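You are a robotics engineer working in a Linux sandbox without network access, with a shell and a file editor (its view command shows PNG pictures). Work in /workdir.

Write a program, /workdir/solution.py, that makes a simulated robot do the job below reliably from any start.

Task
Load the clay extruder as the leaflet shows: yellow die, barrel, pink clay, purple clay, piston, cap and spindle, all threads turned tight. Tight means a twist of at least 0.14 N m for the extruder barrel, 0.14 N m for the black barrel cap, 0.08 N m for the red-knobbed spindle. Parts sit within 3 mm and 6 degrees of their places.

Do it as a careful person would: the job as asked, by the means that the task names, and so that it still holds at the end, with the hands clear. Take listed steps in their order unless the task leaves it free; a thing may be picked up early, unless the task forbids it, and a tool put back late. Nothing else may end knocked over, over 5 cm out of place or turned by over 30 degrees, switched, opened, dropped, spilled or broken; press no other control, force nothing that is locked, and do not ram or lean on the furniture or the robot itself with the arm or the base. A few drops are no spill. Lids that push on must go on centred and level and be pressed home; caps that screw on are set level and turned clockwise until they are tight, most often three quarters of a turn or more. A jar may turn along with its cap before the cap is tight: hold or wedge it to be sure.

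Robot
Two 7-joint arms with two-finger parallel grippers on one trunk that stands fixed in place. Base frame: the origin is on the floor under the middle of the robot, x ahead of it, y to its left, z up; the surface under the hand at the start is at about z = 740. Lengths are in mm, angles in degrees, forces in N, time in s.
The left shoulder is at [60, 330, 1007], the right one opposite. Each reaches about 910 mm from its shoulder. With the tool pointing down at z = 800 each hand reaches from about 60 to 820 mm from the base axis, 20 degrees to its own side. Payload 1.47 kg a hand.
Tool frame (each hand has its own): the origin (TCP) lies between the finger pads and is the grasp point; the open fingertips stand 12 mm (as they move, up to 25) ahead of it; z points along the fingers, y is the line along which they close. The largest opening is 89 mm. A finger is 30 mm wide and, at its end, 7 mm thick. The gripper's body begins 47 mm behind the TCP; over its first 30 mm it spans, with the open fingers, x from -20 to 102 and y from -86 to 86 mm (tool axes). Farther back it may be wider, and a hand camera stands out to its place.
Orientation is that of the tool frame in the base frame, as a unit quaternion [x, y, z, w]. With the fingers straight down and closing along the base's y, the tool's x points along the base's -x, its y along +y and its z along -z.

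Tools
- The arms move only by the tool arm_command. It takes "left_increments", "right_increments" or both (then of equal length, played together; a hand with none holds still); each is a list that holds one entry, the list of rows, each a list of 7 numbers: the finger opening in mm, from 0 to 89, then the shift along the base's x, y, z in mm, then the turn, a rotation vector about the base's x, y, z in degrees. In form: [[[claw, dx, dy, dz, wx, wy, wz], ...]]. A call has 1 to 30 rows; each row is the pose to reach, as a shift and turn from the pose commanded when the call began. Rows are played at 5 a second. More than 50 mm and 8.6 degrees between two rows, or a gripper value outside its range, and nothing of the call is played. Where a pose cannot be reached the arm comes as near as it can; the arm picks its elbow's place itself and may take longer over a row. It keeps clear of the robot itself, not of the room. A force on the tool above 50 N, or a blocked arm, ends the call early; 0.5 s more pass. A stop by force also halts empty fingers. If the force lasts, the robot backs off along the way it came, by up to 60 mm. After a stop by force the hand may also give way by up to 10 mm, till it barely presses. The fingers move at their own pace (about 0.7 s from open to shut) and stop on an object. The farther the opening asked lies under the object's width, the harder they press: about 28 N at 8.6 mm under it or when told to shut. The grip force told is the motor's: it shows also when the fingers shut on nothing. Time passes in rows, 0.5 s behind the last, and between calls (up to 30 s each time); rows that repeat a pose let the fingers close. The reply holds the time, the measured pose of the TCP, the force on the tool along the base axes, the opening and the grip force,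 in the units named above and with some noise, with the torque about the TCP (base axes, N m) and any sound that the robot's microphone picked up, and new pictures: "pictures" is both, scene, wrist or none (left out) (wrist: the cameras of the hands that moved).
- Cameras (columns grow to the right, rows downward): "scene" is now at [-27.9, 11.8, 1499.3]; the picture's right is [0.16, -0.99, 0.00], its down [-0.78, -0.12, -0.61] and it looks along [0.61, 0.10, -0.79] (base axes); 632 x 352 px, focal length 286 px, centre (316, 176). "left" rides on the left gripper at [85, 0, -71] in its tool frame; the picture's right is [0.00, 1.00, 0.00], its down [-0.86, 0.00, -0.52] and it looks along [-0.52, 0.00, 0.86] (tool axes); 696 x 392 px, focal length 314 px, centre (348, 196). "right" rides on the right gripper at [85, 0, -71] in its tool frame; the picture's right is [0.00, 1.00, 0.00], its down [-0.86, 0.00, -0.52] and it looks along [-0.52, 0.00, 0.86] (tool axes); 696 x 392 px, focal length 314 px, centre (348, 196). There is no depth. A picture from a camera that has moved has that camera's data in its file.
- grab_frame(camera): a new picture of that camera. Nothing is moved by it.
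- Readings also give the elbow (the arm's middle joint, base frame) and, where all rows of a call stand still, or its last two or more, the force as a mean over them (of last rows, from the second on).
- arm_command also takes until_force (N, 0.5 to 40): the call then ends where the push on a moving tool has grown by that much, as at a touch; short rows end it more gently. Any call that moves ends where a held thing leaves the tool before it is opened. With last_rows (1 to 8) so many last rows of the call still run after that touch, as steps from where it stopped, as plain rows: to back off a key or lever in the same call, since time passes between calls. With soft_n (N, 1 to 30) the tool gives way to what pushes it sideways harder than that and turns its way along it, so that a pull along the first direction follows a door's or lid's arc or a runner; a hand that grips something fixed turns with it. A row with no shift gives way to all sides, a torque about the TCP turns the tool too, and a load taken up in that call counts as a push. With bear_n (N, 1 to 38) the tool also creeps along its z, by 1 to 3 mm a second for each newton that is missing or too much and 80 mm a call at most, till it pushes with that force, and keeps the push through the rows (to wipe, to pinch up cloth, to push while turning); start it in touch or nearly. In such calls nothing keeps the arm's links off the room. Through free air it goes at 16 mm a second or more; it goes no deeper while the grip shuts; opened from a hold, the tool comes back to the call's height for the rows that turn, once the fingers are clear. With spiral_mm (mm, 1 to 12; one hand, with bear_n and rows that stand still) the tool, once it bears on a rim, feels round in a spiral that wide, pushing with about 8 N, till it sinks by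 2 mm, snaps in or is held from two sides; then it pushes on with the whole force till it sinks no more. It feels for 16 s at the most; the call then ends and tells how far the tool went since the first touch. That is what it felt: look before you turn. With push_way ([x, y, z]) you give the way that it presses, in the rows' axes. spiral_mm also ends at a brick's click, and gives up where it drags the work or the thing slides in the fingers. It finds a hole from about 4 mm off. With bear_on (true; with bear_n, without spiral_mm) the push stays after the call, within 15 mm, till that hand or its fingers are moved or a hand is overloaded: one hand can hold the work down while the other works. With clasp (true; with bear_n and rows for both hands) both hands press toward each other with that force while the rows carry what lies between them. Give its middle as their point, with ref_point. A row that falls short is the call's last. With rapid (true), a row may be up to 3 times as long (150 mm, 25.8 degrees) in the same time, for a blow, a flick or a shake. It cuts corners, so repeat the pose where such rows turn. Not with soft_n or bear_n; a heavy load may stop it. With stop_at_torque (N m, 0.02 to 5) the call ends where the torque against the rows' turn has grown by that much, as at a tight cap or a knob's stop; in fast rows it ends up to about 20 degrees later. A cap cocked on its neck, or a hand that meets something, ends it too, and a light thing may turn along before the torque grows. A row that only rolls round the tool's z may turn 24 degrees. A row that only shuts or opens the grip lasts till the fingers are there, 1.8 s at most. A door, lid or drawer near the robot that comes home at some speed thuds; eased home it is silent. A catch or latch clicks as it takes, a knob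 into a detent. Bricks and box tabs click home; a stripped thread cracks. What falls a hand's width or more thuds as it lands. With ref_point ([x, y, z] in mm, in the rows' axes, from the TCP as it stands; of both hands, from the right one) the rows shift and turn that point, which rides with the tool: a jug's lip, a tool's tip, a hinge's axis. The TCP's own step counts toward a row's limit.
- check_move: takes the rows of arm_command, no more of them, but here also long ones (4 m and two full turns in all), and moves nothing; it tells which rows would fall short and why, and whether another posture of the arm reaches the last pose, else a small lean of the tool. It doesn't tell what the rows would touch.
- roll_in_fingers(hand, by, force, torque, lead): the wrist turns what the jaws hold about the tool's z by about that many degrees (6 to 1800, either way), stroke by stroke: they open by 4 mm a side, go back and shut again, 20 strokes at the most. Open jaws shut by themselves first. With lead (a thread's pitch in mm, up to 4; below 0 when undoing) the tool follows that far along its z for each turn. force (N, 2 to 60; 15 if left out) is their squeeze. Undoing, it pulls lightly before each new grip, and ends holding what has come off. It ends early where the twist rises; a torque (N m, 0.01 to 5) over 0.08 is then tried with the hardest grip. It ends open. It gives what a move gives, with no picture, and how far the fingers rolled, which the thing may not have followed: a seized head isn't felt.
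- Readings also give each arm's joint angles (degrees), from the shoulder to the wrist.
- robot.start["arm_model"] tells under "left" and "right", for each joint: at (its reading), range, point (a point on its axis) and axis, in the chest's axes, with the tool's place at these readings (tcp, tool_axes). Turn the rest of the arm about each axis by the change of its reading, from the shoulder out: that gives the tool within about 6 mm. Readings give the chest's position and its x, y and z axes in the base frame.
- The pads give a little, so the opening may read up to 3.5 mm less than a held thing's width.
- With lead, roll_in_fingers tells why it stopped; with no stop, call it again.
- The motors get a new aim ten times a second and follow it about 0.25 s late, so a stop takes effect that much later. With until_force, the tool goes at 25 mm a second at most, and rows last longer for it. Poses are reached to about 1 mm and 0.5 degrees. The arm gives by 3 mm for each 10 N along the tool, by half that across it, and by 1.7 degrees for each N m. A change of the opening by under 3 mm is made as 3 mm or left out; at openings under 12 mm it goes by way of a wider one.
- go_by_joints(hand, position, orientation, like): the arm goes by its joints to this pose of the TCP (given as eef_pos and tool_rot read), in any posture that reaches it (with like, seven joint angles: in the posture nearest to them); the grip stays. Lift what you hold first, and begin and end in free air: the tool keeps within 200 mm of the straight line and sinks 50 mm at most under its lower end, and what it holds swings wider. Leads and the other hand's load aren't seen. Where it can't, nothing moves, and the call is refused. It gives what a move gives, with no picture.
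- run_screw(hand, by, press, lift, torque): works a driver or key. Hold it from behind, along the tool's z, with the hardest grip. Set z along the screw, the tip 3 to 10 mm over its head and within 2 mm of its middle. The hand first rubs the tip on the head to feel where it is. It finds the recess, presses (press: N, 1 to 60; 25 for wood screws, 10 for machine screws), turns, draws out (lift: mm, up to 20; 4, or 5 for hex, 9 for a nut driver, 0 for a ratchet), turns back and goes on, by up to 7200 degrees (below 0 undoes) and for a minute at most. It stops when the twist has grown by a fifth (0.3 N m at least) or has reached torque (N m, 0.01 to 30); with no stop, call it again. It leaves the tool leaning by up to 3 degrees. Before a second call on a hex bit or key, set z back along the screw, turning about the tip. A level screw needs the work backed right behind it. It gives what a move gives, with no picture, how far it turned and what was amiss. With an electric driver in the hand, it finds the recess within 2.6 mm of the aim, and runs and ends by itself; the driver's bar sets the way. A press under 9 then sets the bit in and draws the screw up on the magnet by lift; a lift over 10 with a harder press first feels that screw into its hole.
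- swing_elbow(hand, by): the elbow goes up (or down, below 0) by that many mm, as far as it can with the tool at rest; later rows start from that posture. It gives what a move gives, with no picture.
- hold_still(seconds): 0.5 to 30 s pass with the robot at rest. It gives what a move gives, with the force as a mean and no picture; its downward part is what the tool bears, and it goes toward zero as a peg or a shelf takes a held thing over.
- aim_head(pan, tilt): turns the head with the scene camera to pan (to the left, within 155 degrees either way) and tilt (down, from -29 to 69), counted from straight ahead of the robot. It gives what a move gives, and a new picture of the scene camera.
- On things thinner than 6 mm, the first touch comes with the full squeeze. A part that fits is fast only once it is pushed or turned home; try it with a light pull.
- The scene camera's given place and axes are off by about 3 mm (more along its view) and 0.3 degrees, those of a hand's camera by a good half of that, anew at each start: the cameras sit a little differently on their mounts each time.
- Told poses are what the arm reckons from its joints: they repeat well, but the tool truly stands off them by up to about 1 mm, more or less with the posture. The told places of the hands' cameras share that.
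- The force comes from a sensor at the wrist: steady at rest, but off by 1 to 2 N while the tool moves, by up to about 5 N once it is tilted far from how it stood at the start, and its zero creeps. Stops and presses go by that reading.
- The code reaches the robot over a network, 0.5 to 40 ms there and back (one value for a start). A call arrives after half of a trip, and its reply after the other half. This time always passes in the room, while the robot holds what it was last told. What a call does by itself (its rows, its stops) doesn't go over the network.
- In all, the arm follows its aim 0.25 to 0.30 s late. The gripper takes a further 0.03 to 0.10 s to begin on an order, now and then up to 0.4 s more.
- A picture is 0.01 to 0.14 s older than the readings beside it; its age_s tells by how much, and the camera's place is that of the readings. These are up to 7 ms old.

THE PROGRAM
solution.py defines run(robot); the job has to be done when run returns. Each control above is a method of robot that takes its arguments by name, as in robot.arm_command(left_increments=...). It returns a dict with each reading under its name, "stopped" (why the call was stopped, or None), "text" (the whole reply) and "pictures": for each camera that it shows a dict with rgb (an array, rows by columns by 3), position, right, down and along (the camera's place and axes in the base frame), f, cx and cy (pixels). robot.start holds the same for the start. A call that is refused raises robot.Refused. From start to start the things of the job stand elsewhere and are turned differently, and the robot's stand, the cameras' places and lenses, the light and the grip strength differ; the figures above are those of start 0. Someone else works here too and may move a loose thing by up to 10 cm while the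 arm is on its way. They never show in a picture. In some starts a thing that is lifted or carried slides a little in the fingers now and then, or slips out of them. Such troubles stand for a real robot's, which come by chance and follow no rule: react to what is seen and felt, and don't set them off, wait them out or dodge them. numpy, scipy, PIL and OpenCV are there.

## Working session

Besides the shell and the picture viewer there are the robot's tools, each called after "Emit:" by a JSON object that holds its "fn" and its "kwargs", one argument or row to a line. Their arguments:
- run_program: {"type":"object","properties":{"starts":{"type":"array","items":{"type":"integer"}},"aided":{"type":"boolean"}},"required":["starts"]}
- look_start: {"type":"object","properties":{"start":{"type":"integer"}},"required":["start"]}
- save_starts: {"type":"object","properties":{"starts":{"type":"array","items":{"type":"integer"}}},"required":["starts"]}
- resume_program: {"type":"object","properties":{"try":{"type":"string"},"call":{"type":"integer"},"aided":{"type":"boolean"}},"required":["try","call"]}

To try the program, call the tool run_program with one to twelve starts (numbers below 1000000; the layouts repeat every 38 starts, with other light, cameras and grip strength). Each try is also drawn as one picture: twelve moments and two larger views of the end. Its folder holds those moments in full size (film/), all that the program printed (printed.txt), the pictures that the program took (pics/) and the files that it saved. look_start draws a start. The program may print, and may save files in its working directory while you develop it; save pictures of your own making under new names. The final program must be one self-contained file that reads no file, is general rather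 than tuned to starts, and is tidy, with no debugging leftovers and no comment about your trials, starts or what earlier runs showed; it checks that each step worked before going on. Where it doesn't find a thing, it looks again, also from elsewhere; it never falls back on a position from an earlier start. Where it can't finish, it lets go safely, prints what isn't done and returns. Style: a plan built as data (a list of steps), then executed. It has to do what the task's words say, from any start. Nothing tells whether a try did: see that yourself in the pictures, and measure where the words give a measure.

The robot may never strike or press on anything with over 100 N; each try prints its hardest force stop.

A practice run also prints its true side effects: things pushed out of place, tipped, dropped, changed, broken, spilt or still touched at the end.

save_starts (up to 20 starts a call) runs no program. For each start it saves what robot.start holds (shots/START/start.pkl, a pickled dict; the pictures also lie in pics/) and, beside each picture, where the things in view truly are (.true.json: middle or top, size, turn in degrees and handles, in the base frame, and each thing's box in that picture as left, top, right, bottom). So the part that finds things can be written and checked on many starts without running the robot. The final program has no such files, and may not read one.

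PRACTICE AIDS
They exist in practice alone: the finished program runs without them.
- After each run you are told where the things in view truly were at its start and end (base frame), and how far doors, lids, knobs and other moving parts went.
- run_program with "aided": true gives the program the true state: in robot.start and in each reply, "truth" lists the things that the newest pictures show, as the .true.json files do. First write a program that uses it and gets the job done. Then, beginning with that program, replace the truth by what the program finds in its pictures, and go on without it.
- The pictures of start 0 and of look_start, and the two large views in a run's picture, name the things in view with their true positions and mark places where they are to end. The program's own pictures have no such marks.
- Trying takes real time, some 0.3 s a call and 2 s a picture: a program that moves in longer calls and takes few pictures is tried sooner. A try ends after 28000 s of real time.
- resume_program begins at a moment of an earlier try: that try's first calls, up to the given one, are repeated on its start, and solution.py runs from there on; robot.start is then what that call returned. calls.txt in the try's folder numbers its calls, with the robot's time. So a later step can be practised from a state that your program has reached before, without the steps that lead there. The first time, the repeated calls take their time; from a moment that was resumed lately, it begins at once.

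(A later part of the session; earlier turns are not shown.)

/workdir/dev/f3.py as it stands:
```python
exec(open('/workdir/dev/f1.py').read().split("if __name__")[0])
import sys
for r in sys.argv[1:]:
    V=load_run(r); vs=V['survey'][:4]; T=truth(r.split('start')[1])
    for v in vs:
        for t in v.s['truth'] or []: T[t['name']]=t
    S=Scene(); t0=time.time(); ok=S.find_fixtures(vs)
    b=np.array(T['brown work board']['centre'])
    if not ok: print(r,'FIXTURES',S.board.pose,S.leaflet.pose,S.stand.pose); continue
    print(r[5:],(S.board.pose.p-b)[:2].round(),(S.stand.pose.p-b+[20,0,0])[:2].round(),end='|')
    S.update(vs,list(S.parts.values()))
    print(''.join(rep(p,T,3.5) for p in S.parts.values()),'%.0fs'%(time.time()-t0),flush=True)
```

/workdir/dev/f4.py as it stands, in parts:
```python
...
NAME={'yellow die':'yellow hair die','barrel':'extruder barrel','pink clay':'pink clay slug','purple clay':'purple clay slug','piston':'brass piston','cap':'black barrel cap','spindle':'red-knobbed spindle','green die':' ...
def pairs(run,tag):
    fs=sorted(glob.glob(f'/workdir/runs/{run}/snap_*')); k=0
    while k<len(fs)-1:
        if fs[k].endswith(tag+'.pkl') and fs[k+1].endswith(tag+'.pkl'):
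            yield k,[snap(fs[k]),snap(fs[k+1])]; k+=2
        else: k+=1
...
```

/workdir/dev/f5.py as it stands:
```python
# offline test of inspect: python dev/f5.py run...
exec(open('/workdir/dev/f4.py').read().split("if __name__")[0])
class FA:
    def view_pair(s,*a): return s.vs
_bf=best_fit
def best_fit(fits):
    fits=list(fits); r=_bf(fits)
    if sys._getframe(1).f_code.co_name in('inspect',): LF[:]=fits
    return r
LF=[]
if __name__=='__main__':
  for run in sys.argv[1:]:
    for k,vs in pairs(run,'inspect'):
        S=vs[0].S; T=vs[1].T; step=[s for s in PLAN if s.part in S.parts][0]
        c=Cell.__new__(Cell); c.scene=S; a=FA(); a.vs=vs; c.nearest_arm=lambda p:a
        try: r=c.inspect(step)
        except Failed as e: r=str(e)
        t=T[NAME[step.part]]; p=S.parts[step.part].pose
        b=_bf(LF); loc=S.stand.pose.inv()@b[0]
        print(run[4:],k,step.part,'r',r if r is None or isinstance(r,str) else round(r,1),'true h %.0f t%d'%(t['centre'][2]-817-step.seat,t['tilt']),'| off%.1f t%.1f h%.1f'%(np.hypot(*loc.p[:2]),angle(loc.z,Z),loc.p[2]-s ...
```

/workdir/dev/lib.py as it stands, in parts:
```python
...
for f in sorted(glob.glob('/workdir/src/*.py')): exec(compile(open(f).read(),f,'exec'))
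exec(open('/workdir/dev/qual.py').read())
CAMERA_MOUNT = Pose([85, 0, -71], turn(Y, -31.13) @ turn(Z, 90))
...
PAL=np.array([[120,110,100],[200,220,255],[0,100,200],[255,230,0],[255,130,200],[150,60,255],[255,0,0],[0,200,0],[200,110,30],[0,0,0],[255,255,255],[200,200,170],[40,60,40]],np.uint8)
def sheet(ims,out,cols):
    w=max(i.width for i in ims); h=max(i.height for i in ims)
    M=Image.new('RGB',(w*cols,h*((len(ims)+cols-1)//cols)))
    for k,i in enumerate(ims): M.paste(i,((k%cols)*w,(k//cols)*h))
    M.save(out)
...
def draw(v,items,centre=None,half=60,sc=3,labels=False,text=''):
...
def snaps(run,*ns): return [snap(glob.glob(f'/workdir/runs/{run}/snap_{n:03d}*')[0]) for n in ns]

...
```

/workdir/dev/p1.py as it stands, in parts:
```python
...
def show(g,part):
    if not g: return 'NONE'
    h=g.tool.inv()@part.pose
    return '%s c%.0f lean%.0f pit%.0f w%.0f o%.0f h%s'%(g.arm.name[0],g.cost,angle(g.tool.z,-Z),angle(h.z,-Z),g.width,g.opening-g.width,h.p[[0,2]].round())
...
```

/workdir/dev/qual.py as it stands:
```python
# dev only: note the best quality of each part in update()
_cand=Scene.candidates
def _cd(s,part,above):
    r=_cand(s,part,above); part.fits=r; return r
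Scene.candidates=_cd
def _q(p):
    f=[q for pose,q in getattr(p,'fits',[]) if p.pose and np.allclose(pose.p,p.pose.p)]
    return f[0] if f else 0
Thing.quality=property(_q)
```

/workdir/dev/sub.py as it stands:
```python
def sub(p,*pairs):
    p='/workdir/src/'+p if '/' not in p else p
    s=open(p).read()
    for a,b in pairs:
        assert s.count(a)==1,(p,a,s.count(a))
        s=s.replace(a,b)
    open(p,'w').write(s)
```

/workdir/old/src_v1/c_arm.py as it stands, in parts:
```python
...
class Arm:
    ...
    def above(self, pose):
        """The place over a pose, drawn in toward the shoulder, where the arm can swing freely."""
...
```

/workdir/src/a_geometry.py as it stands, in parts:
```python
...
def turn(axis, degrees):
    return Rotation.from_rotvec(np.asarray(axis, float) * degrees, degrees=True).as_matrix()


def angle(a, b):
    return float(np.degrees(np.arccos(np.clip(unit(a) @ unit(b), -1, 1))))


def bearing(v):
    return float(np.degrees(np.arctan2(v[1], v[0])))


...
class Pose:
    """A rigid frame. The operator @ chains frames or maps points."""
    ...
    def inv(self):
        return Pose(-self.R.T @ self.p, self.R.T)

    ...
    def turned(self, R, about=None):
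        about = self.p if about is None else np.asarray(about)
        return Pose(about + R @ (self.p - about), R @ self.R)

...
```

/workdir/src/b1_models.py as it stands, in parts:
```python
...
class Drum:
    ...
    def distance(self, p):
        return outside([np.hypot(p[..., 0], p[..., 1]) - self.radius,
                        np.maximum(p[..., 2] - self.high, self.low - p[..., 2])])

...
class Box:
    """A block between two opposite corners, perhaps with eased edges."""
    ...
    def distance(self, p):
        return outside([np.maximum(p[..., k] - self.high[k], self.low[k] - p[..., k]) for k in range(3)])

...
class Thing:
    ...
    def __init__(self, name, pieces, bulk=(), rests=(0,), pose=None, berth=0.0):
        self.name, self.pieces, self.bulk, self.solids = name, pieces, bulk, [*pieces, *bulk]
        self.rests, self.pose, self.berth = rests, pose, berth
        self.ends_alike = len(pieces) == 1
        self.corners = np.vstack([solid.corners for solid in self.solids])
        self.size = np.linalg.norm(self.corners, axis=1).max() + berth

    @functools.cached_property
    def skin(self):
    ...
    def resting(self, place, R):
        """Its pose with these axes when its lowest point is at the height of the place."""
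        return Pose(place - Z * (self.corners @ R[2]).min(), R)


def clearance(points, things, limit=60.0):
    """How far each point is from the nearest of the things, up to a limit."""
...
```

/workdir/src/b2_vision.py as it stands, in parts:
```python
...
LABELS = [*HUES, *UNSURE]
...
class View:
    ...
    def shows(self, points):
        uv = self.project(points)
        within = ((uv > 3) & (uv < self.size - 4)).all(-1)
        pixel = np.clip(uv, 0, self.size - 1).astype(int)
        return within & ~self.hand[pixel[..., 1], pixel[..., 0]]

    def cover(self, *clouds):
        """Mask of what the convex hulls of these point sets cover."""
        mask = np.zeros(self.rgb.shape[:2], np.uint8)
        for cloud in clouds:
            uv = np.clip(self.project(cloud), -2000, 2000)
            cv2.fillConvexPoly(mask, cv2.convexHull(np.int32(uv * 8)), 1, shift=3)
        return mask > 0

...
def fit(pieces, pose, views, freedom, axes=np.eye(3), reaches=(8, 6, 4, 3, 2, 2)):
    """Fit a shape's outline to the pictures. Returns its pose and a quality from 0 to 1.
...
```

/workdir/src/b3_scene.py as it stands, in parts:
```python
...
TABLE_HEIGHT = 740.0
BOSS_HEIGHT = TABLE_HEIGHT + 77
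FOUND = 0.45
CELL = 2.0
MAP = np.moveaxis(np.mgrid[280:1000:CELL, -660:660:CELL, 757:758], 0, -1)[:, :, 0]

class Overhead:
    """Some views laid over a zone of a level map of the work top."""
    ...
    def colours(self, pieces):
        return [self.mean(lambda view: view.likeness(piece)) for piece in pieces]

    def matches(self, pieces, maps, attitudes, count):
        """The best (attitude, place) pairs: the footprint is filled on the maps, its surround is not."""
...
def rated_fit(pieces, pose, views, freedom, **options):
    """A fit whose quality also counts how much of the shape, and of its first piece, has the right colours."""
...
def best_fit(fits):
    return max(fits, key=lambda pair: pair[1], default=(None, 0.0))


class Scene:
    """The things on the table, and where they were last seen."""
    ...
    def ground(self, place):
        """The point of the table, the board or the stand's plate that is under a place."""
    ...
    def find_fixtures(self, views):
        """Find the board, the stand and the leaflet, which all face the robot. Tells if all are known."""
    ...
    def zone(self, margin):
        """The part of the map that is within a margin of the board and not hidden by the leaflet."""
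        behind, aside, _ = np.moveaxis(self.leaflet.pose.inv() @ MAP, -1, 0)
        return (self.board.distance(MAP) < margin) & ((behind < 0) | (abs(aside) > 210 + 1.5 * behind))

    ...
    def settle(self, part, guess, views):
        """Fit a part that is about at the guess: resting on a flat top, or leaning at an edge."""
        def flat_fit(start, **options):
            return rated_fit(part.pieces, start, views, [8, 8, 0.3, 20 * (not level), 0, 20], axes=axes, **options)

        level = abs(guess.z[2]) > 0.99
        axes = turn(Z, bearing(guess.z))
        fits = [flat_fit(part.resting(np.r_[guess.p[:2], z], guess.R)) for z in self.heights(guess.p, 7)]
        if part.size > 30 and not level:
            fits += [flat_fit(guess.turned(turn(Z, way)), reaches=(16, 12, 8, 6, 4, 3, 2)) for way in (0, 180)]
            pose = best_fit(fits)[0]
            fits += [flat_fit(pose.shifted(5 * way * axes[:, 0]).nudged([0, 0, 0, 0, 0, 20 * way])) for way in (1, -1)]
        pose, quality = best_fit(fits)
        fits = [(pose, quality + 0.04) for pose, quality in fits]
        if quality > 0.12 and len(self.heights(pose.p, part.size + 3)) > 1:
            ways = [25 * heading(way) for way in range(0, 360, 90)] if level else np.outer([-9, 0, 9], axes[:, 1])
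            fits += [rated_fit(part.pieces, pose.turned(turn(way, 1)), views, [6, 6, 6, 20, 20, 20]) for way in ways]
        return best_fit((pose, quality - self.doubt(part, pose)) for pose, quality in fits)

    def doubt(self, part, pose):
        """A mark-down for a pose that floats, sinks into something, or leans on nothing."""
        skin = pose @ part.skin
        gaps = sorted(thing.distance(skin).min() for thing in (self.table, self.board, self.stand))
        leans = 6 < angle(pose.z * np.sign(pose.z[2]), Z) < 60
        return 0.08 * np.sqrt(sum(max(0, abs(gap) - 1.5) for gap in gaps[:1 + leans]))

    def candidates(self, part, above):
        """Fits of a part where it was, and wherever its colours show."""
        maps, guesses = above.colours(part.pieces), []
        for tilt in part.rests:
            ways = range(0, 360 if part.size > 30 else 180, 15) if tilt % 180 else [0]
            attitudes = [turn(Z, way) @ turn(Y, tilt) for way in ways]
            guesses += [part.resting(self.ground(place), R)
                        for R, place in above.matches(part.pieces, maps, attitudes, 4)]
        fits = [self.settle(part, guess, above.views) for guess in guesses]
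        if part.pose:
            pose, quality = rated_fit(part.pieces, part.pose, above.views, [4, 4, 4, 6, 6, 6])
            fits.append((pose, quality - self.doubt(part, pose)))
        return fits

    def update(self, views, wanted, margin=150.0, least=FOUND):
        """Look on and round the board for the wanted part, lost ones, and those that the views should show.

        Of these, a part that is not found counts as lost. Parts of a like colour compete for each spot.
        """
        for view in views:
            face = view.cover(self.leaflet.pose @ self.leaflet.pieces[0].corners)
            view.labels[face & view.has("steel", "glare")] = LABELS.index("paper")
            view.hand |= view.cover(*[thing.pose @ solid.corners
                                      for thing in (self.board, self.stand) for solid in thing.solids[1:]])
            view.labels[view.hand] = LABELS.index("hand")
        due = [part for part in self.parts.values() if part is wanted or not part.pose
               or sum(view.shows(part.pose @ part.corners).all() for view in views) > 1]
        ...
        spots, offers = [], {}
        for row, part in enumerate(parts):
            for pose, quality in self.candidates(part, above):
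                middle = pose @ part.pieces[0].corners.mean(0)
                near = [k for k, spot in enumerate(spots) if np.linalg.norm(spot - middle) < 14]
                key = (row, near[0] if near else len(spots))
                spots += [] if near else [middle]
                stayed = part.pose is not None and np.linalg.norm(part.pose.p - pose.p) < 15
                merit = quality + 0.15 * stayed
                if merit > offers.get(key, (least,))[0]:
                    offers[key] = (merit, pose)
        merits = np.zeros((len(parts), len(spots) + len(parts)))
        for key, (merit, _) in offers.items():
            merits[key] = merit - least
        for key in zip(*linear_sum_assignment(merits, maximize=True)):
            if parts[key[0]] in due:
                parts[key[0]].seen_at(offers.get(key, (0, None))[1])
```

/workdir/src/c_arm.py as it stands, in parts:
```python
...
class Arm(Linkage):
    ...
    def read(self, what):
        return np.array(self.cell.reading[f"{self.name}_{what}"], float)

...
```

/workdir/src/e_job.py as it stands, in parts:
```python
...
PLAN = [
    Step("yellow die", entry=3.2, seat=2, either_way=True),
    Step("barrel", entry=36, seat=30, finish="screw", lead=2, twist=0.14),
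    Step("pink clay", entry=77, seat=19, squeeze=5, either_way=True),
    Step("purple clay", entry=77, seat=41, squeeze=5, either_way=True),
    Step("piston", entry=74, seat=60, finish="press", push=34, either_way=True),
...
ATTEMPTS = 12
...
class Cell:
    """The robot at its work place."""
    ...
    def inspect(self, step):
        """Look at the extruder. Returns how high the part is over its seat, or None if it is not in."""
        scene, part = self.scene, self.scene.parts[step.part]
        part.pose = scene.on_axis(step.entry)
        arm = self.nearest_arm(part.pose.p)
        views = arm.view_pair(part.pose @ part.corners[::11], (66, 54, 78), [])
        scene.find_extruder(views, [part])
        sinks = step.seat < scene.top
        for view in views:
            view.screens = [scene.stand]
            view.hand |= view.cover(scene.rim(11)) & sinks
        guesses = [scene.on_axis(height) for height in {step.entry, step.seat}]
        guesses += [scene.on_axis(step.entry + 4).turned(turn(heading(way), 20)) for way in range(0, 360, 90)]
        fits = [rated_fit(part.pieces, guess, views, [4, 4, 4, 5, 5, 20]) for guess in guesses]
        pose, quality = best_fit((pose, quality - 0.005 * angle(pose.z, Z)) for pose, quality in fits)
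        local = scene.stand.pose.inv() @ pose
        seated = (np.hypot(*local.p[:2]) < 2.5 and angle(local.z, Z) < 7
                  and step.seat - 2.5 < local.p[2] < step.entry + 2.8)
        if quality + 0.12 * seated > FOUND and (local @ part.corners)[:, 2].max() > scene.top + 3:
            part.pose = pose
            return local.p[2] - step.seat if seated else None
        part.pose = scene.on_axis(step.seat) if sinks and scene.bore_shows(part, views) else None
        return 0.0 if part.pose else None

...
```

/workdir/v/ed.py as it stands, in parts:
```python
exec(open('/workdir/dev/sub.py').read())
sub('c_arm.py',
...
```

View /workdir/v/a.png

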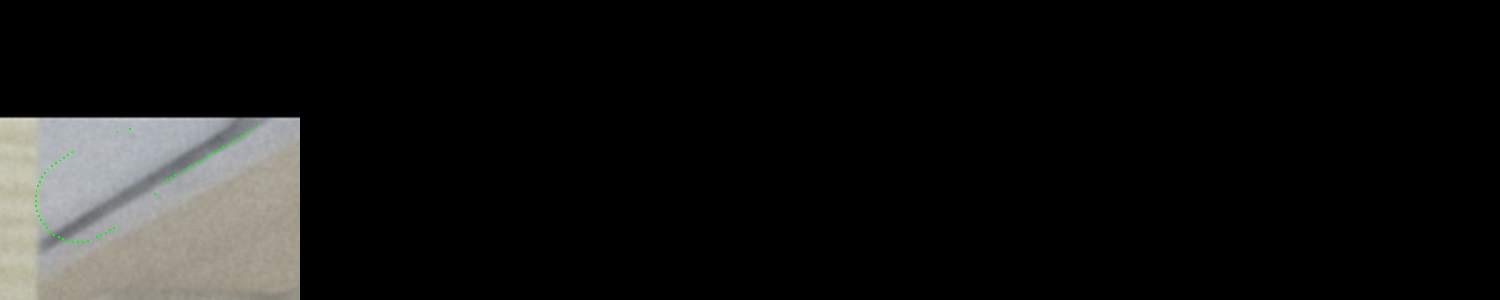

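```bash
cd /workdir; cat > dev/g5.py <<'E'
exec(open('/workdir/dev/lib.py').read())
run='043_start232'
ims=[]
for ns,margin,least in ((range(23,25),150,FOUND),(range(25,29),150,FOUND),(range(29,37),250,FOUND),(range(37,45),400,.75*FOUND)):
    vs=snaps(run,*ns); S=vs[0].S; p=S.parts['barrel']; p.pose=None; t0=time.time()
    p.rests=(96,0,180,55,130)
    S.update(vs,p,margin,least)
    print(ns,'%.0fs'%(time.time()-t0),p.pose and (p.pose.p,angle(p.pose.z,Z),bearing(p.pose.z)),p.quality)
    for pose,q in sorted(p.fits,key=lambda f:-f[1])[:5]: print('   ',pose.p,'%.0f %.0f q%.2f'%(angle(pose.z,Z),bearing(pose.z),q), 'doubt %.2f'%S.doubt(p,pose))
    best=max((rated_fit(p.pieces,Pose([667,110,791],turn(Z,w)@turn(Y,51)),vs,[4,4,4,10,10,10]) for w in range(120,250,15)),key=lambda f:f[1])
    print('  truth-fit',best[0].p,angle(best[0].z,Z),bearing(best[0].z),best[1],S.doubt(p,best[0]))
    for v in vs:
        if v.shows(best[0].p[None])[0]: ims.append(draw(v,[(p.pieces,best[0])],half=60,sc=2.5,text=str(ns)))
sheet(ims[:15],'v/a.png',5)
E
python dev/g5.py
```

```text
range(23, 25) 8s (array([667.51, 108.88, 790.89]), 50.3880349548106, 171.93623839632562) 0.7028790712356567
    [667.51 108.88 790.89] 50 172 q0.70 doubt 0.00
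    [667.51 108.87 790.88] 50 172 q0.70 doubt 0.00
    [667.55 108.86 790.84] 50 172 q0.70 doubt 0.00
    [667.51 108.87 790.87] 50 172 q0.69 doubt 0.00
    [808.83 289.56 782.01] 0 108 q0.28 doubt 0.00
  truth-fit [667.46 108.89 790.93] 50.36623057788268 171.96375934236227 0.6974193 0.0
range(25, 29) 11s (array([667.49, 109.2 , 792.45]), 51.0929830279809, 173.2951484076985) 0.6623824238777161
    [667.49 109.2  792.45] 51 173 q0.66 doubt 0.00
    [670.   110.41 789.09] 46 179 q0.40 doubt 0.17
    [675.   111.71 786.58] 130 -6 q0.29 doubt 0.05
    [803.33 244.13 782.01] 180 99 q0.26 doubt 0.00
    [675.87 113.46 786.63] 131 -13 q0.25 doubt 0.11
  truth-fit [667.49 109.19 792.45] 51.051591320979014 173.31519711122036 0.66200495 0.0
range(29, 37) 14s (array([666.89, 109.49, 792.5 ]), 51.65929720657429, 172.6021848442243) 0.6857974529266357
    [666.89 109.49 792.5 ] 52 173 q0.69 doubt 0.00
    [673.77 110.32 786.66] 128 -17 q0.37 doubt 0.00
    [674.37 110.05 786.62] 130 -16 q0.36 doubt 0.00
    [811.45 303.34 782.03] 0 -103 q0.31 doubt 0.00
    [671.18 114.87 790.17] 51 -48 q0.24 doubt 0.01
  truth-fit [666.86 109.48 792.47] 51.811536279758364 172.6465705534306 0.6923949 0.0
range(37, 45) 16s (array([ 870.31, -519.98,  782.01]), 0.0, 163.59950554005903) 0.5115698464936128
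    [ 870.31 -519.98  782.01] 0 164 q0.51 doubt 0.00
    [ 867.07 -513.96  782.  ] 180 -162 q0.45 doubt 0.00
    [ 885.38 -503.76  758.87] 96 -175 q0.41 doubt 0.00
    [ 876.44 -537.15  758.88] 96 114 q0.35 doubt 0.00
    [ 876.27 -540.63  758.84] 96 -74 q0.27 doubt 0.00
  truth-fit [667.21 109.15 791.68] 51.006921579410324 173.1263021684295 0.6567012597159764 0.0
```

View /workdir/v/a.png

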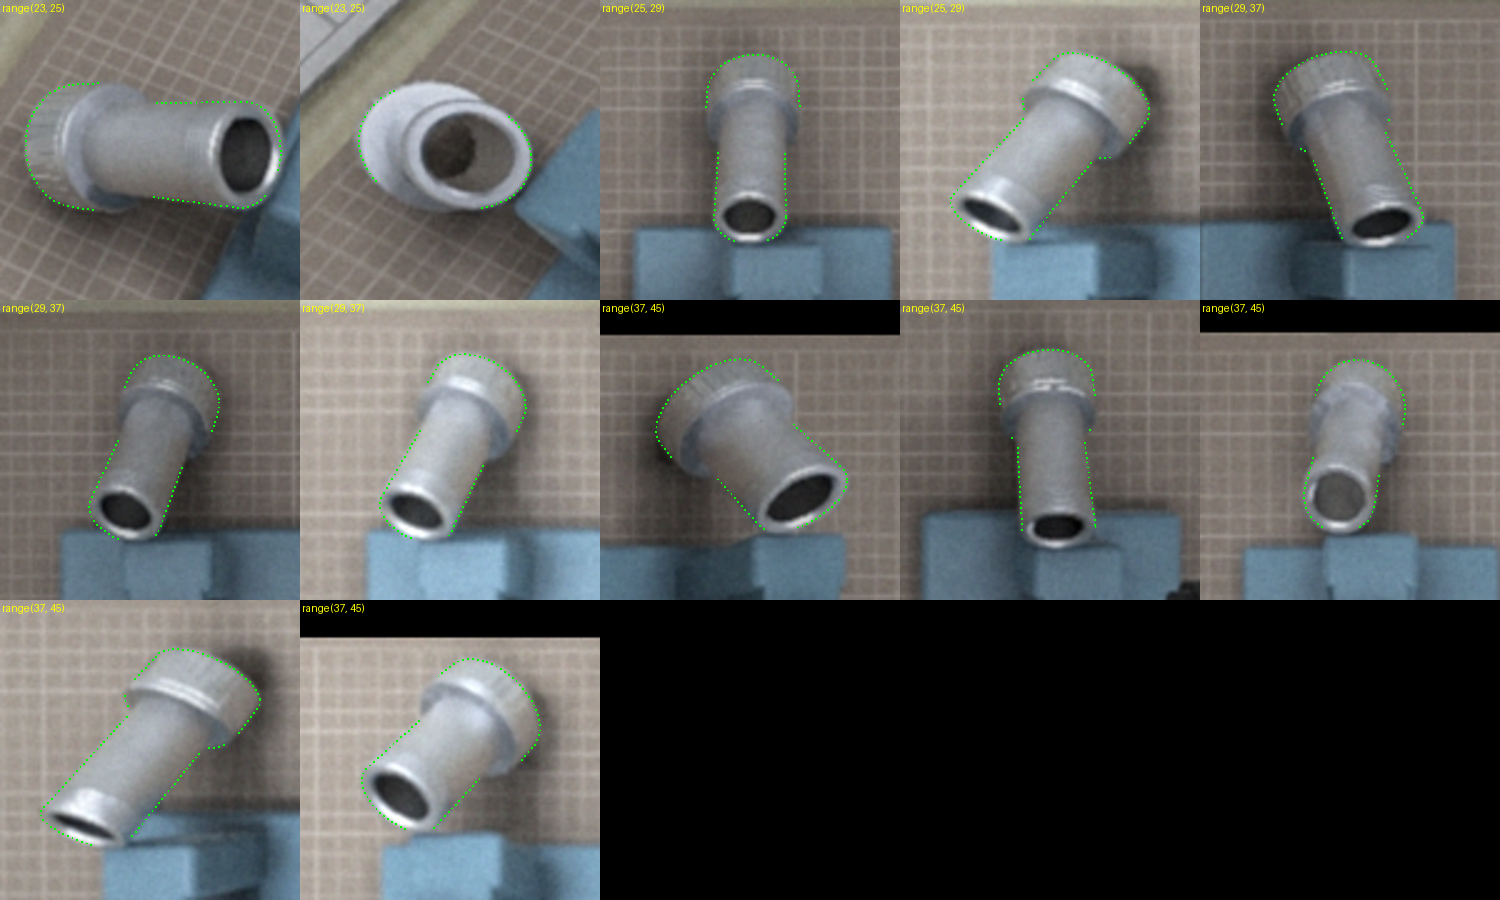

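```bash
cd /workdir; cat > dev/g6.py <<'E'
exec(open('/workdir/dev/lib.py').read())
run='043_start232'
for tilt in (20,30,40,60,70,80):
  out=[]
  for ns,margin,least in ((range(23,25),150,FOUND),(range(25,29),150,FOUND),(range(29,37),250,FOUND)):
    vs=snaps(run,*ns); S=vs[0].S; p=S.parts['barrel']; p.pose=None; t0=time.time()
    S.parts={'barrel':p,**{n:q for n,q in S.parts.items() if q.pose}}
    p.rests=(tilt,)
    S.update(vs,p,margin,least)
    pose,q=best_fit(p.fits); out.append('%.0f/q%.2f'%(angle(pose.z,Z),q))
  print(tilt,out,flush=True)
E
python dev/g6.py
```

```text
20 ['16/q-0.01', '40/q0.24', '45/q0.34']
30 ['27/q-0.01', '30/q0.15', '52/q0.70']
40 ['39/q0.33', '51/q0.67', '52/q0.70']
60 ['50/q0.70', '61/q0.25', '52/q0.69']
70 ['50/q0.70', '69/q0.24', '54/q0.52']
80 ['50/q0.69', '78/q0.22', '57/q0.40']
```

```bash
cd /workdir; python - <<'E'
exec(open('/workdir/dev/sub.py').read())
sub('b3_scene.py',
('''FOUND = 0.45
''','''FOUND = 0.45
LEANS = (35, 58, 122, 145)
'''),
('''        """Fits of a part where it was, and wherever its colours show."""
        maps, guesses = above.colours(part.pieces), []
        for tilt in part.rests:
            ways = range(0, 360 if part.size > 30 else 180, 15) if tilt % 180 else [0]
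            attitudes = [turn(Z, way) @ turn(Y, tilt) for way in ways]
            guesses += [part.resting(self.ground(place), R)
                        for R, place in above.matches(part.pieces, maps, attitudes, 4)]
        fits = [self.settle(part, guess, above.views) for guess in guesses]
        if part.pose:
            pose, quality = rated_fit(part.pieces, part.pose, above.views, [4, 4, 4, 6, 6, 6])
            fits.append((pose, quality - self.doubt(part, pose)))
        return fits
''','''        """Fits of a part where it was, and wherever its colours show. A long one may lean on something."""
        def search(tilts):
            for tilt in tilts:
                ways = range(0, 360 if part.long else 180, 15) if tilt % 180 else [0]
                attitudes = [turn(Z, way) @ turn(Y, tilt) for way in ways]
                for R, place in above.matches(part.pieces, maps, attitudes, 4):
                    yield self.settle(part, part.resting(self.ground(place), R), above.views)

        maps = above.colours(part.pieces)
        fits = list(search(part.rests))
        if part.pose:
            pose, quality = rated_fit(part.pieces, part.pose, above.views, [4, 4, 4, 6, 6, 6])
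            fits.append((pose, quality - self.doubt(part, pose)))
        if part.long and best_fit(fits)[1] < FOUND + 0.1:
            fits += search(LEANS)
        return fits
'''),
('if part.size > 30 and not level:','if part.long and not level:'),
('''                merit = quality + 0.15 * stayed
''','''                merit = quality + 0.15 * (stayed and self.board.distance(pose.p) < 150)
'''))
sub('b1_models.py',
('''        self.size = np.linalg.norm(self.corners, axis=1).max() + berth
''','''        self.size = np.linalg.norm(self.corners, axis=1).max() + berth
        self.long = self.size > 30
'''))
E
sed -i '/p.rests=(96/d' dev/g5.py; python dev/g5.py | grep range; 
python dev/f5.py 043_start237 2>&1 | tail -22
```

```text
range(23, 25) 14s (array([667.51, 108.87, 790.91]), 50.399873638380896, 171.949713543887) 0.7029170989990234
range(25, 29) 16s None 0
range(29, 37) 20s (array([666.83, 109.51, 792.48]), 51.692316204212304, 172.73962385582425) 0.6927278637886047
range(37, 45) 22s (array([ 870.31, -519.98,  782.01]), 0.0, 163.59950554005903) 0.5115698464936128
start237 9 yellow die r 0.8 true h 0 t0 | off0.7 t0.8 h0.8 0.97 0.97 0.87 0.79 0.81 0.86
start237 16 barrel r 8.6 true h 6 t0 | off1.3 t0.1 h8.6 0.37 0.37 0.14 0.18 0.17 0.22
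start237 18 barrel r 6.6 true h 6 t0 | off0.2 t0.3 h6.6 0.45 0.44 0.20 0.16 0.29 0.29
start237 20 barrel r 0.9 true h 0 t0 | off0.2 t0.3 h0.9 0.46 0.45 0.17 0.10 0.18 0.24
start237 27 pink clay r 0.0 true h 0 t0 | off1.6 t0.2 h48.0 -0.00 0.02 -0.09 -0.09 -0.09 -0.08
start237 34 purple clay r 0.0 true h 0 t0 | off1.2 t1.1 h25.6 -0.00 0.00 -0.10 -0.10 -0.09 -0.09
start237 41 piston r None true h 12 t1 | off0.2 t17.4 h11.8 0.68 -0.00 0.46 0.42 0.53 0.69
start237 43 piston r None true h 12 t1 | off0.4 t17.7 h12.3 0.72 -0.00 0.53 0.39 0.60 0.78
start237 46 piston r 12.7 true h 12 t2 | off1.3 t3.8 h12.7 0.67 -0.00 0.60 0.36 0.47 0.62
start237 48 piston r 0.0 true h 0 t1 | off0.0 t0.0 h-0.0 -0.00 -0.00 -0.09 -0.10 -0.08 -0.10
start237 53 cap r None true h -130 t180 | off5.1 t1.1 h-16.0 -0.04 0.01 -0.08 -0.22 -0.24 -0.16
start237 86 cap r 7.6 true h 6 t0 | off1.6 t0.8 h7.6 0.91 0.91 0.90 0.90 0.91 0.91
start237 88 cap r 1.6 true h 0 t0 | off1.6 t1.8 h1.6 0.89 0.89 0.88 0.87 0.88 0.88
start237 95 spindle r 10.3 true h 10 t0 | off0.7 t2.1 h10.3 0.78 0.80 0.48 0.30 0.50 0.56
start237 97 spindle r 0.3 true h 0 t0 | off1.0 t2.3 h0.3 0.81 0.81 0.24 0.21 0.26 0.55
```

```bash
cd /workdir; cat > dev/f6.py <<'E'
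# margins between the best seated and the best unseated fit in inspect
exec(open('/workdir/dev/f5.py').read().split("if __name__=='__main__':\n  for run in sys.argv[1:]:\n    for k,vs in pairs(run,'inspect')")[0])
for run in sys.argv[1:]:
    for k,vs in pairs(run,'inspect'):
        S=vs[0].S; T=vs[1].T; step=[s for s in PLAN if s.part in S.parts][0]
        if 'clay' in step.part: continue
        c=Cell.__new__(Cell); c.scene=S; a=FA(); a.vs=vs; c.nearest_arm=lambda p:a
        try: r=c.inspect(step)
        except Failed as e: continue
        t=T[NAME[step.part]]; q={True:(-1,0),False:(-1,0)}
        for pose,v in LF:
            l=S.stand.pose.inv()@pose
            s=bool(np.hypot(*l.p[:2])<2.5 and angle(l.z,Z)<7 and step.seat-2.5<l.p[2]<step.entry+2.8)
            q[s]=max(q[s],(v,angle(l.z,Z)))
        h=t['centre'][2]-817-step.seat; tt=min(t['tilt'],180-t['tilt'])
        if h>-5 and max(q[True][0],q[False][0])>.2: print(run[4:],k,step.part.split()[-1],'h%.0f t%d'%(h,tt),'seated %.2f other %.2f t%.0f'%(q[True][0],*q[False]),'r',r if r is None else round(r,1),flush=True)
E
(python dev/f6.py $(cd runs; ls -d 043_start2{28,30,31,33,34,35,37,38,39,40} 035_* 034_* 033_* 032_*) > lg/f6.txt 2>&1 &)
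cat > dev/g6.py <<'E'
exec(open('/workdir/dev/lib.py').read())
src=open('/workdir/src/b3_scene.py').read()
a='''fits += [rated_fit(part.pieces, pose.turned(turn(way, 1)), views, [6, 6, 6, 20, 20, 20]) for way in ways]'''
assert a in src
exec(src.replace(a,a+'''
            if part.long: fits += [rated_fit(part.pieces, guess, views, [10, 10, 10, 20, 20, 20], reaches=(16, 12, 8, 6, 4, 3, 2))]''').replace('LEANS = (35, 58, 122, 145)','LEANS=()'))
run='043_start232'
for tilt in (20,30,40,58,70,80):
  out=[]
  for ns,margin,least in ((range(23,25),150,FOUND),(range(25,29),150,FOUND),(range(29,37),250,FOUND)):
    vs=snaps(run,*ns); S=vs[0].S; p=S.parts['barrel']; p.pose=None; t0=time.time()
    for v in vs: v.hand |= v.cover(*[thing.pose @ solid.corners for thing in (S.board, S.stand) for solid in thing.solids[1:]]); v.labels[v.hand] = LABELS.index("hand")
    p.rests=(tilt,)
    others=[q for q in S.parts.values() if q.pose]
    fits=S.candidates(p,Overhead(vs,S.zone(margin)& (clearance(MAP, others, 5.0) > 2)))
    pose,q=best_fit(fits); out.append('%.0f/q%.2f'%(angle(pose.z,Z),q))
  print(tilt,out,flush=True)
E
python dev/g6.py
```

```text
20 ['20/q-0.00', '62/q0.03', '32/q-0.01']
30 ['60/q0.28', '63/q0.06', '75/q0.16']
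40 ['62/q0.31', '62/q0.19', '69/q0.32']
58 ['62/q0.37', '62/q0.29', '78/q0.31']
70 ['73/q0.40', '72/q0.43', '71/q0.44']
80 ['80/q0.43', '80/q0.46', '79/q0.42']bash: lg/f6.txt: Not a directory
```

```bash
cd /workdir; mkdir -p logs; (python dev/f6.py $(cd runs; ls -d 043_start2{28,30,31,33,34,35,37,38,39,40} 035_* 034_* 033_* 032_*) > logs/f6.txt 2>&1 &)
cat > dev/g6.py <<'E'
exec(open('/workdir/dev/lib.py').read())
src=open('/workdir/src/b3_scene.py').read()
a='''fits += [rated_fit(part.pieces, pose.turned(turn(way, 1)), views, [6, 6, 6, 20, 20, 20]) for way in ways]'''
assert a in src
exec(src.replace(a,a+'''
            if part.long: fits += [rated_fit(part.pieces, guess, views, [10, 10, 10, 20, 20, 20], reaches=(16, 12, 8, 6, 4, 3, 2))]''').replace('LEANS = (35, 58, 122, 145)','LEANS=()'))
exec(open('/workdir/dev/qual.py').read())
run='043_start232'
for tilt in (20,30,40,58,70,80):
  out=[]
  for ns,margin,least in ((range(23,25),150,FOUND),(range(25,29),150,FOUND),(range(29,37),250,FOUND)):
    vs=snaps(run,*ns); S=vs[0].S; p=S.parts['barrel']; p.pose=None; t0=time.time()
    S.parts={'barrel':p,**{n:q for n,q in S.parts.items() if q.pose}}
    p.rests=(tilt,)
    S.update(vs,p,margin,least)
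    pose,q=best_fit(p.fits); out.append('%.0f/q%.2f'%(angle(pose.z,Z),q))
  print(tilt,out,flush=True)
E
python dev/g6.py
```

```text
20 ['16/q-0.01', '40/q0.24', '45/q0.34']
30 ['27/q-0.01', '30/q0.15', '52/q0.70']
40 ['39/q0.33', '51/q0.67', '52/q0.70']
58 ['50/q0.70', '61/q0.24', '52/q0.69']
70 ['50/q0.70', '69/q0.24', '54/q0.52']
80 ['50/q0.69', '78/q0.22', '57/q0.40']
```

```bash
cd /workdir; sed -i 's/^LEANS = .*/LEANS = (40, 65, 115, 140)/' src/b3_scene.py; python dev/g5.py | grep range; sleep 240; wc -l logs/f6.txt; pgrep -f f6.py; tail -1 logs/f6.txt
```

```text
range(23, 25) 13s (array([667.51, 108.87, 790.89]), 50.398088658978565, 171.95523420358333) 0.7063406109809875
range(25, 29) 16s (array([667.49, 109.19, 792.48]), 51.077087942853765, 173.24531228057722) 0.6681023240089417
range(29, 37) 21s (array([666.85, 109.46, 792.53]), 51.80021060570017, 172.7119970361768) 0.6967220902442932
range(37, 45) 24s (array([ 870.31, -519.98,  782.01]), 0.0, 163.59950554005903) 0.5115698464936128
411 logs/f6.txt
start240 68 spindle h0 t0 seated 0.76 other 0.26 t12 r -0.6
```

```bash
cd /workdir; python - <<'E'
import re
rows=[l.split() for l in open('logs/f6.txt') if l.startswith('start')]
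print(len(rows))
print('truly upright and near:')
for r in rows:
    h=float(r[3][1:]); t=int(r[4][1:]); s=float(r[6]); o=float(r[8])
    if t<=5 and h<16 and (r[-1]=='None' or o>s-0.03 and o>.3 and int(r[9][1:])>7): print('  ',' '.join(r))
print('truly tilted or high:')
for r in rows:
    h=float(r[3][1:]); t=int(r[4][1:])
    if t>5 or h>=16: print('  ',' '.join(r))
E
```

```text
411
truly upright and near:
   start138 171 barrel h0 t0 seated 0.31 other 0.06 t15 r None
   start138 261 barrel h0 t0 seated 0.30 other 0.08 t8 r None
   start138 264 barrel h0 t0 seated 0.31 other 0.10 t8 r None
   start138 376 barrel h0 t0 seated 0.28 other 0.09 t12 r None
   start158 48 piston h11 t0 seated 0.59 other 0.63 t18 r None
   start158 50 piston h11 t0 seated 0.65 other 0.63 t18 r 11.1
   start183 18 die h0 t0 seated 0.83 other 0.81 t8 r 1.9
   start184 39 piston h12 t0 seated 0.72 other 0.70 t18 r 11.8
   start237 41 piston h12 t1 seated 0.68 other 0.69 t17 r None
   start237 43 piston h12 t1 seated 0.72 other 0.78 t18 r None
truly tilted or high:
   start80 46 piston h10 t8 seated 0.53 other 0.43 t13 r 10.5
   start94 9 die h2 t29 seated -1.00 other 0.84 t26 r None
   start94 11 die h2 t29 seated -1.00 other 0.80 t27 r None
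   start94 16 die h2 t13 seated 0.80 other 0.89 t11 r None
   start94 18 die h2 t13 seated 0.84 other 0.91 t10 r None
```

```bash
cd /workdir; python - <<'E'
exec(open('/workdir/dev/sub.py').read())
sub('e_job.py',
('''        pose, quality = best_fit((pose, quality - 0.005 * angle(pose.z, Z)) for pose, quality in fits)
''','''        per_degree = 0.01 if step.push else 0.005  # a push fit leaves little room for a tilt
        pose, quality = best_fit((pose, quality - per_degree * angle(pose.z, Z)) for pose, quality in fits)
'''))
sub('b3_scene.py',
('''        Of these, a part that is not found counts as lost. Parts of a like colour compete for each spot.
''','''        Of these, a part that is not found counts as lost. Parts of a like colour compete for each spot. Near the
        board a poorer fit will do for one that has stayed put; farther out lie other things to mistake for it.
'''))
E
(timeout 560 python dev/f3.py runs/035_* runs/034_* runs/033_* > logs/f3.txt 2>&1 &) ; timeout 560 python dev/f4.py $(cd runs; ls -d 043_start2{28,30,31,33,34,35,37,38,39,40} 035_*) > logs/f4.txt 2>&1; cat logs/f4.txt; cat logs/f3.txt
```

```text
035_start180 
035_start181 
035_start182 
035_start183 
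035_start184 
035_start186 
035_start187 
035_start188 
035_start198 [4:yellow die* e2.4 t5/0 q0.84 vis2]
035_start206 
043_start228 
043_start230 
043_start231 
043_start233 [13:yellow die* e119.8 t0/40 q0.83 vis1]
043_start234 
043_start235 
043_start237 
043_start238 
043_start239 
043_start240 
035_start180 [0. 0.] [0. 1.]| yel 0.72 bar 0.77 pin 0.83 pur 0.91 pis 0.84 cap 1.01 spi 0.69 gre 0.78 red 0.89 7s
035_start181 [-0.  0.] [0. 0.]| yel 0.78 bar 0.78 pin 0.85 pur 0.81 pis 0.79 cap 0.85 spi 0.77 gre 0.75 red 0.92 9s
035_start182 [-1.  1.] [-1.  1.]| yel 0.70 bar 0.72 pin 0.88 pur 0.90 pis 0.92 cap 0.88 spi 0.71 gre 0.82 red 0.94 7s
035_start183 [ 1. -0.] [ 1. -0.]| yel 0.64(!e7.1 t90) bar 0.73 pin 0.91 pur 0.91 pis 0.85 cap 0.89 spi 0.72 gre 0.74 red 0.71 8s
035_start184 [1. 2.] [1. 0.]| yel 0.69 bar 0.71 pin 0.68 pur 0.84 pis 0.72 cap 0.80 spi 0.71 gre 0.67 red 0.71 8s
035_start186 [ 1. -1.] [ 1. -1.]| yel 0.67 bar 0.66 pin 0.72 pur 0.76 pis 0.77 cap 0.76 spi 0.71 gre 0.65 red 0.74 10s
035_start187 [ 1. -0.] [ 0. -0.]| yel 0.82 bar 0.61 pin 0.93 pur 0.94 pis 0.82 cap 0.91 spi 0.77 gre 0.88 red 0.92 8s
runs/035_start188 FIXTURES <__main__.Pose object at 0x7fe59922f380> None None
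035_start198 [1. 0.] [ 0. -0.]| yel 0.78 bar 0.63 pin 0.87 pur 0.73 pis 0.77 cap 0.85 spi 0.76 gre 0.72 red 0.78 8s
035_start206 [-2. -0.] [-1.  0.]| yel 0.88 bar 0.75 pin 0.83 pur 0.94 pis 0.87 cap 1.02 spi 0.82 gre 0.83 red 0.82 8s
034_start153 [-0.  0.] [-0.  1.]| yel 0.80 bar 0.68 pin 0.96 pur 0.93 pis 0.82 cap 0.91 spi 0.66 gre 0.72 red 0.88 8s
034_start154 [1. 0.] [1. 1.]| yel 0.85 bar 0.74 pin 0.94 pur 0.80 pis 0.77 cap 1.01 spi 0.62 gre 0.84 red 0.94 9s
034_start155 [ 0. -1.] [ 0. -0.]| yel 0.87 bar 0.65 pin 0.94 pur 0.87 pis 0.85 cap 1.00 spi 0.75 gre 0.87 red 0.89 10s
034_start158 [ 0. -1.] [1. 0.]| yel 0.80 bar 0.56 pin 0.74 pur 0.79 pis 0.77 cap 0.80 spi 0.67 gre 0.78 red 0.87 9s
034_start160 [ 1. -0.] [ 1. -0.]| yel 0.80 bar 0.56 pin 0.71 pur 0.72 pis 0.71 cap 0.80 spi 0.74 gre 0.74 red 0.86 8s
034_start164 [-0.  0.] [-0.  0.]| yel 0.90 bar 0.80 pin 0.87 pur 0.93 pis 0.86 cap 0.95 spi 0.77 gre 0.87 red 0.93 7s
034_start165 [-0. -1.] [ 0. -1.]| yel 0.77 bar 0.67 pin 0.77 pur 0.76 pis 0.72 cap 1.00 spi 0.76 gre 0.67 red 0.76 8s
034_start168 [-2.  0.] [-1.  1.]| yel 0.69 bar 0.74 pin 0.80 pur 0.94 pis 0.77 cap 0.86(!e4.2 t5) spi 0.89 gre 0.83 red 0.83 6s
034_start173 [-0.  0.] [-0.  0.]| yel 0.86 bar 0.73 pin 0.88 pur 0.92 pis 0.84 cap 0.69 spi 0.78 gre 0.85 red 0.96 9s
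034_start174 [-0.  0.] [-0.  0.]| yel 0.73 bar 0.79 pin 0.93 pur 0.90 pis 0.82 cap 0.95 spi 0.76 gre 0.87 red 0.84 9s
034_start175 [-1. -0.] [-0.  0.]| yel 0.86 bar 0.66 pin 0.87 pur 0.91 pis 0.87 cap 0.87 spi 0.90 gre 0.92 red 0.94 8s
034_start179 [-1. -1.] [-1. -0.]| yel 0.80 bar 0.77 pin 0.96 pur 0.89 pis 0.85 cap 0.99 spi 0.74 gre 0.82 red 0.89 8s
033_start119 [-1. -0.] [-1.  1.]| yel 0.83 bar 0.51(!e12.2 t18) pin 0.67 pur 0.74 pis 0.81 cap 0.77 spi 0.73 gre 0.76 red 0.77 19s
033_start121 [-0. -0.] [-0.  1.]| yel 0.85 bar 0.69 pin 0.87 pur 0.91 pis 0.89 cap 0.86 spi 0.77 gre 0.88 red 0.92 6s
033_start123 [-0.  1.] [-0.  1.]| yel 0.86 bar 0.72 pin 0.83 pur 0.84 pis 0.72(!e1.9 t89) cap 0.89 spi 0.77 gre 0.81 red 0.80 10s
033_start124 [ 1. -2.] [ 1. -2.]| yel 0.81 bar 0.57(!e3.6 t2) pin 0.47(!e3.6 t0) pur 0.55 pis 0.67 cap 0.76(!e3.2 t13) spi 0.60 gre 0.73 red 0.86 10s
033_start125 [-1. -1.] [-1. -0.]| yel 0.76 bar 0.57 pin 0.78 pur 0.84 pis 0.78 cap 0.83 spi 0.82 gre 0.73 red 0.82 8s
033_start128 [1. 2.] [1. 2.]| yel 0.81 bar 0.75 pin 0.88 pur 0.90 pis 0.83 cap 0.83 spi 0.72 gre 0.77 red 0.73(!e3.5 t0) 7s
```

```bash
cd /workdir; head -3 runs/035_start188/log.txt | cut -c1-330; sed -n 1,24p runs/043_start233/log.txt | cut -c1-220; cat > dev/g7.py <<'E'
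exec(open('/workdir/dev/lib.py').read())
vs=snaps('035_start188',0,1,2,3); S=Scene(); print(S.find_fixtures(vs), S.board.pose.p)
above=Overhead(vs); foot=[Box("steel glare", (0, -210, 0), (30, 210, 0))]
facing=[turn(Z, yaw) for yaw in (-8, -4, 0, 4, 8)]
for R,place in above.matches(foot,above.colours(foot),facing,4):
    p,q=fit(S.leaflet.pieces, Pose([*place[:2], TABLE_HEIGHT], R @ turn(Y, 22)), vs,[10, 20, 0, 0, 0, 4], reaches=(14, 10, 6, 4, 3, 2)); print(place,p.p,q)
print(vs[0].T.get('leaflet') or [k for k in vs[0].T])
sheet([Image.fromarray(v.rgb.astype('uint8')) for v in vs[::2]]+[Image.fromarray(PAL[v.labels]) for v in vs[::2]],'v/a.png',2)
E
python dev/g7.py
```

```text
[0 0s cpu0] ==== STEP 0 yellow die
[56 88s cpu17] survey {'yellow die': '0.64', 'barrel': '0.66', 'pink clay': '0.91', 'purple clay': '0.82', 'piston': '0.79', 'cap': '0.87', 'spindle': '0.76', 'green die': '0.82', 'red die': '0.77'} stand [625.3 150.6 817. ] t0.0 leaf [847.2 168.7 740. ] t22.0
[66 123s cpu19] locate yellow die [726.1 118.8 754.9] t0.0 q0.76 true ([726.0, 119.0, 754.0], 0) lost []
[0 0s cpu0] ==== STEP 0 yellow die
[27 45s cpu13] survey {'yellow die': '0.92', 'barrel': '0.52', 'pink clay': '0.88', 'purple clay': '0.88', 'piston': '0.92', 'cap': '0.95', 'spindle': '0.83', 'green die': '0.91', 'red die': '0.94'} stand [574.5 -50.5 81
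[37 78s cpu15] locate yellow die [749.8 110.4 751.6] t40.1 q0.97 true ([751.0, 111.0, 751.0], 40) lost []
[37 78s cpu25] grasp True left c230 lean20 pit60 w24 o16 h[15.   0.  22.6]
[42 97s cpu25]    stand-off q0.75 [ 0.  0. -0.]
[45 105s cpu25] picked yellow die w 23.1 21.3 hold [15.7 -0.  22.3] [-49.7  -0.2 -28.5]
[46 106s cpu25] DROP yellow die at [749.3 110.4 861.7]
[47 108s cpu25]       TEXT heard: thud
[48 110s cpu25] FAILED in insert the yellow die slipped out of the fingers
[58 131s cpu27]    fits -0.01 -0.01 -0.10 -0.16 -0.18 -0.14
[58 131s cpu27] inspect None None true ([750.0, 111.0, 861.0], 40) stand [574.7 -50.2 816.9]
[86 177s cpu35] survey {'yellow die': '0.87', 'barrel': '0.52', 'pink clay': '0.92', 'purple clay': '0.91', 'piston': '0.91', 'cap': '0.99', 'spindle': '0.80', 'green die': '0.91', 'red die': '0.95'} stand [574.9 -50.1 8
[96 206s cpu37] locate yellow die [775.6  92.3 745.5] t0.0 q0.82 true ([750.0, 111.0, 861.0], 40) lost []
[96 206s cpu40] grasp True left c259 lean60 pit60 w24 o16 h[-15.    0.   22.6]
[102 219s cpu40]    stand-off q0.86 [-0.3  0.1 -0. ]
[105 226s cpu40] picked yellow die w 23.5 21.9 hold [-15.4   0.3  22.5] [ 49.6  -0.3 -28.7]
[117 259s cpu43]    fits 0.96 0.92 0.91 0.90 0.90 0.91 0.91
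[117 259s cpu43] watch [576.  -50.4 832.6] t0.3 true ([576.0, -50.0, 832.0], 180) hold [-14.3   0.2  23.4] [ 49.6  -0.3 -28.6] stand [575.3 -50.5 816.9] ([581.0, -50.0, 783.0], 0)
[119 262s cpu43]       enter  [563.6 -43.6 853.9] F [0.4 0.8 0.2] M [-0.04, 0.07, -0.11] w 23.5 
[120 264s cpu43]       enter  [563.7 -43.6 844. ] F [0.5 0.5 2. ] M [-0.01, 0.07, -0.09] w 23.5 
[120 264s cpu43] enter True [-0.3  0.4 -0.3]
[136 297s cpu45]    fits 0.95 0.94 0.84 0.83 0.90 0.85
[136 297s cpu45] inspect 0.8042067077452657 [574.5 -50.  819.8] t1.4 true ([575.0, -50.0, 819.0], 180) stand [574.7 -50.3 817. ]
[136 297s cpu45] ==== STEP 1 barrel
None [644.67 149.55 749.  ]
['yellow hair die', 'pink clay slug', 'purple clay slug', 'brass piston', 'extruder barrel', 'black barrel cap', 'red-knobbed spindle', 'extruder stand', 'brown work board', 'green rope die', 'red ribbon die', 'extruder leaflet']
```

View /workdir/v/a.png

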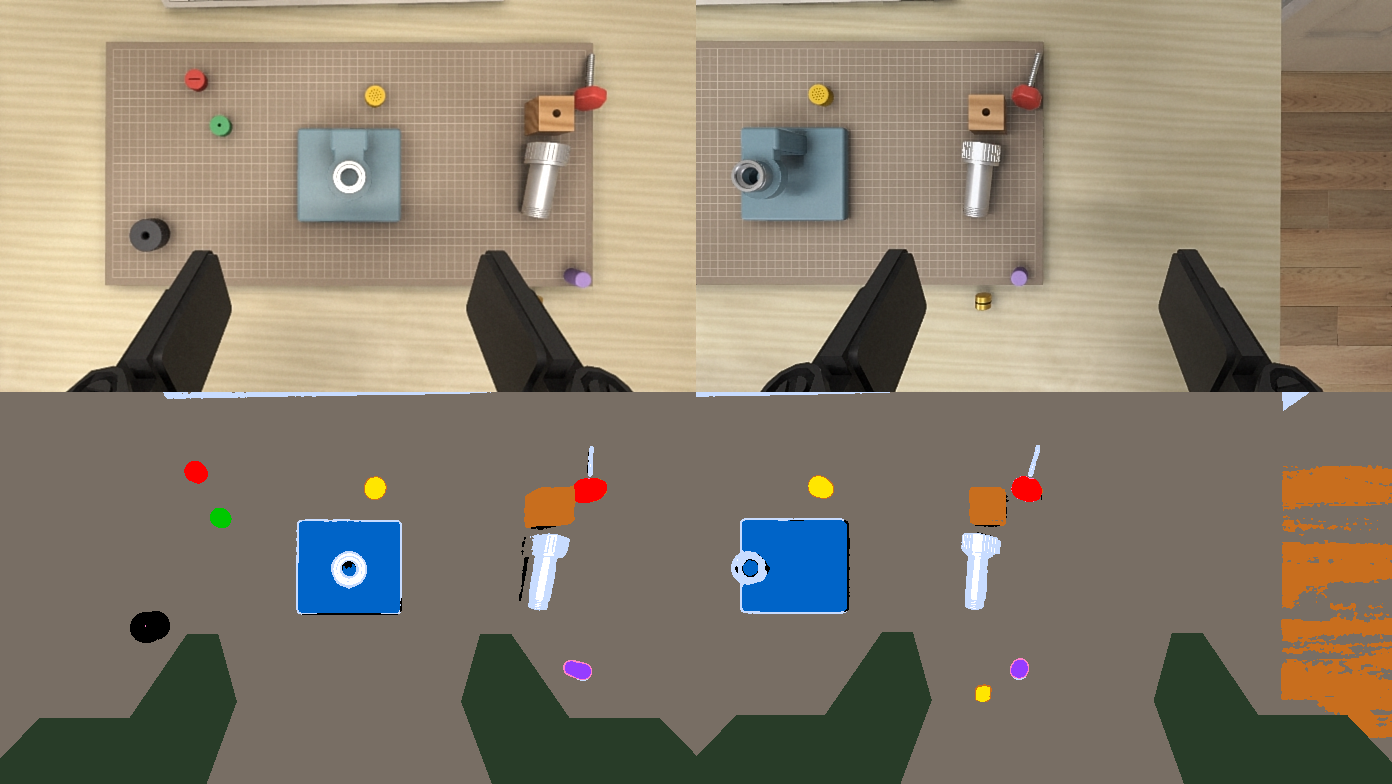

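```bash
cd /workdir; sed -n 140,147p runs/043_start232/calls.txt | cut -c1-150; cat > dev/x5.py <<'E'

RESUME='/workdir/runs/043_start232/state_1.pkl'; LAST='barrel'; ATTEMPTS=4
E
./mkd dev/x5.py
```

```text
140 310.0 s arm_command
141 311.5 s arm_command
142 313.2 s go_by_joints
143 314.7 s arm_command
144 316.9 s arm_command
145 319.0 s arm_command
146 321.3 s go_by_joints
147 322.9 s go_by_joints
1701 solution.py
```

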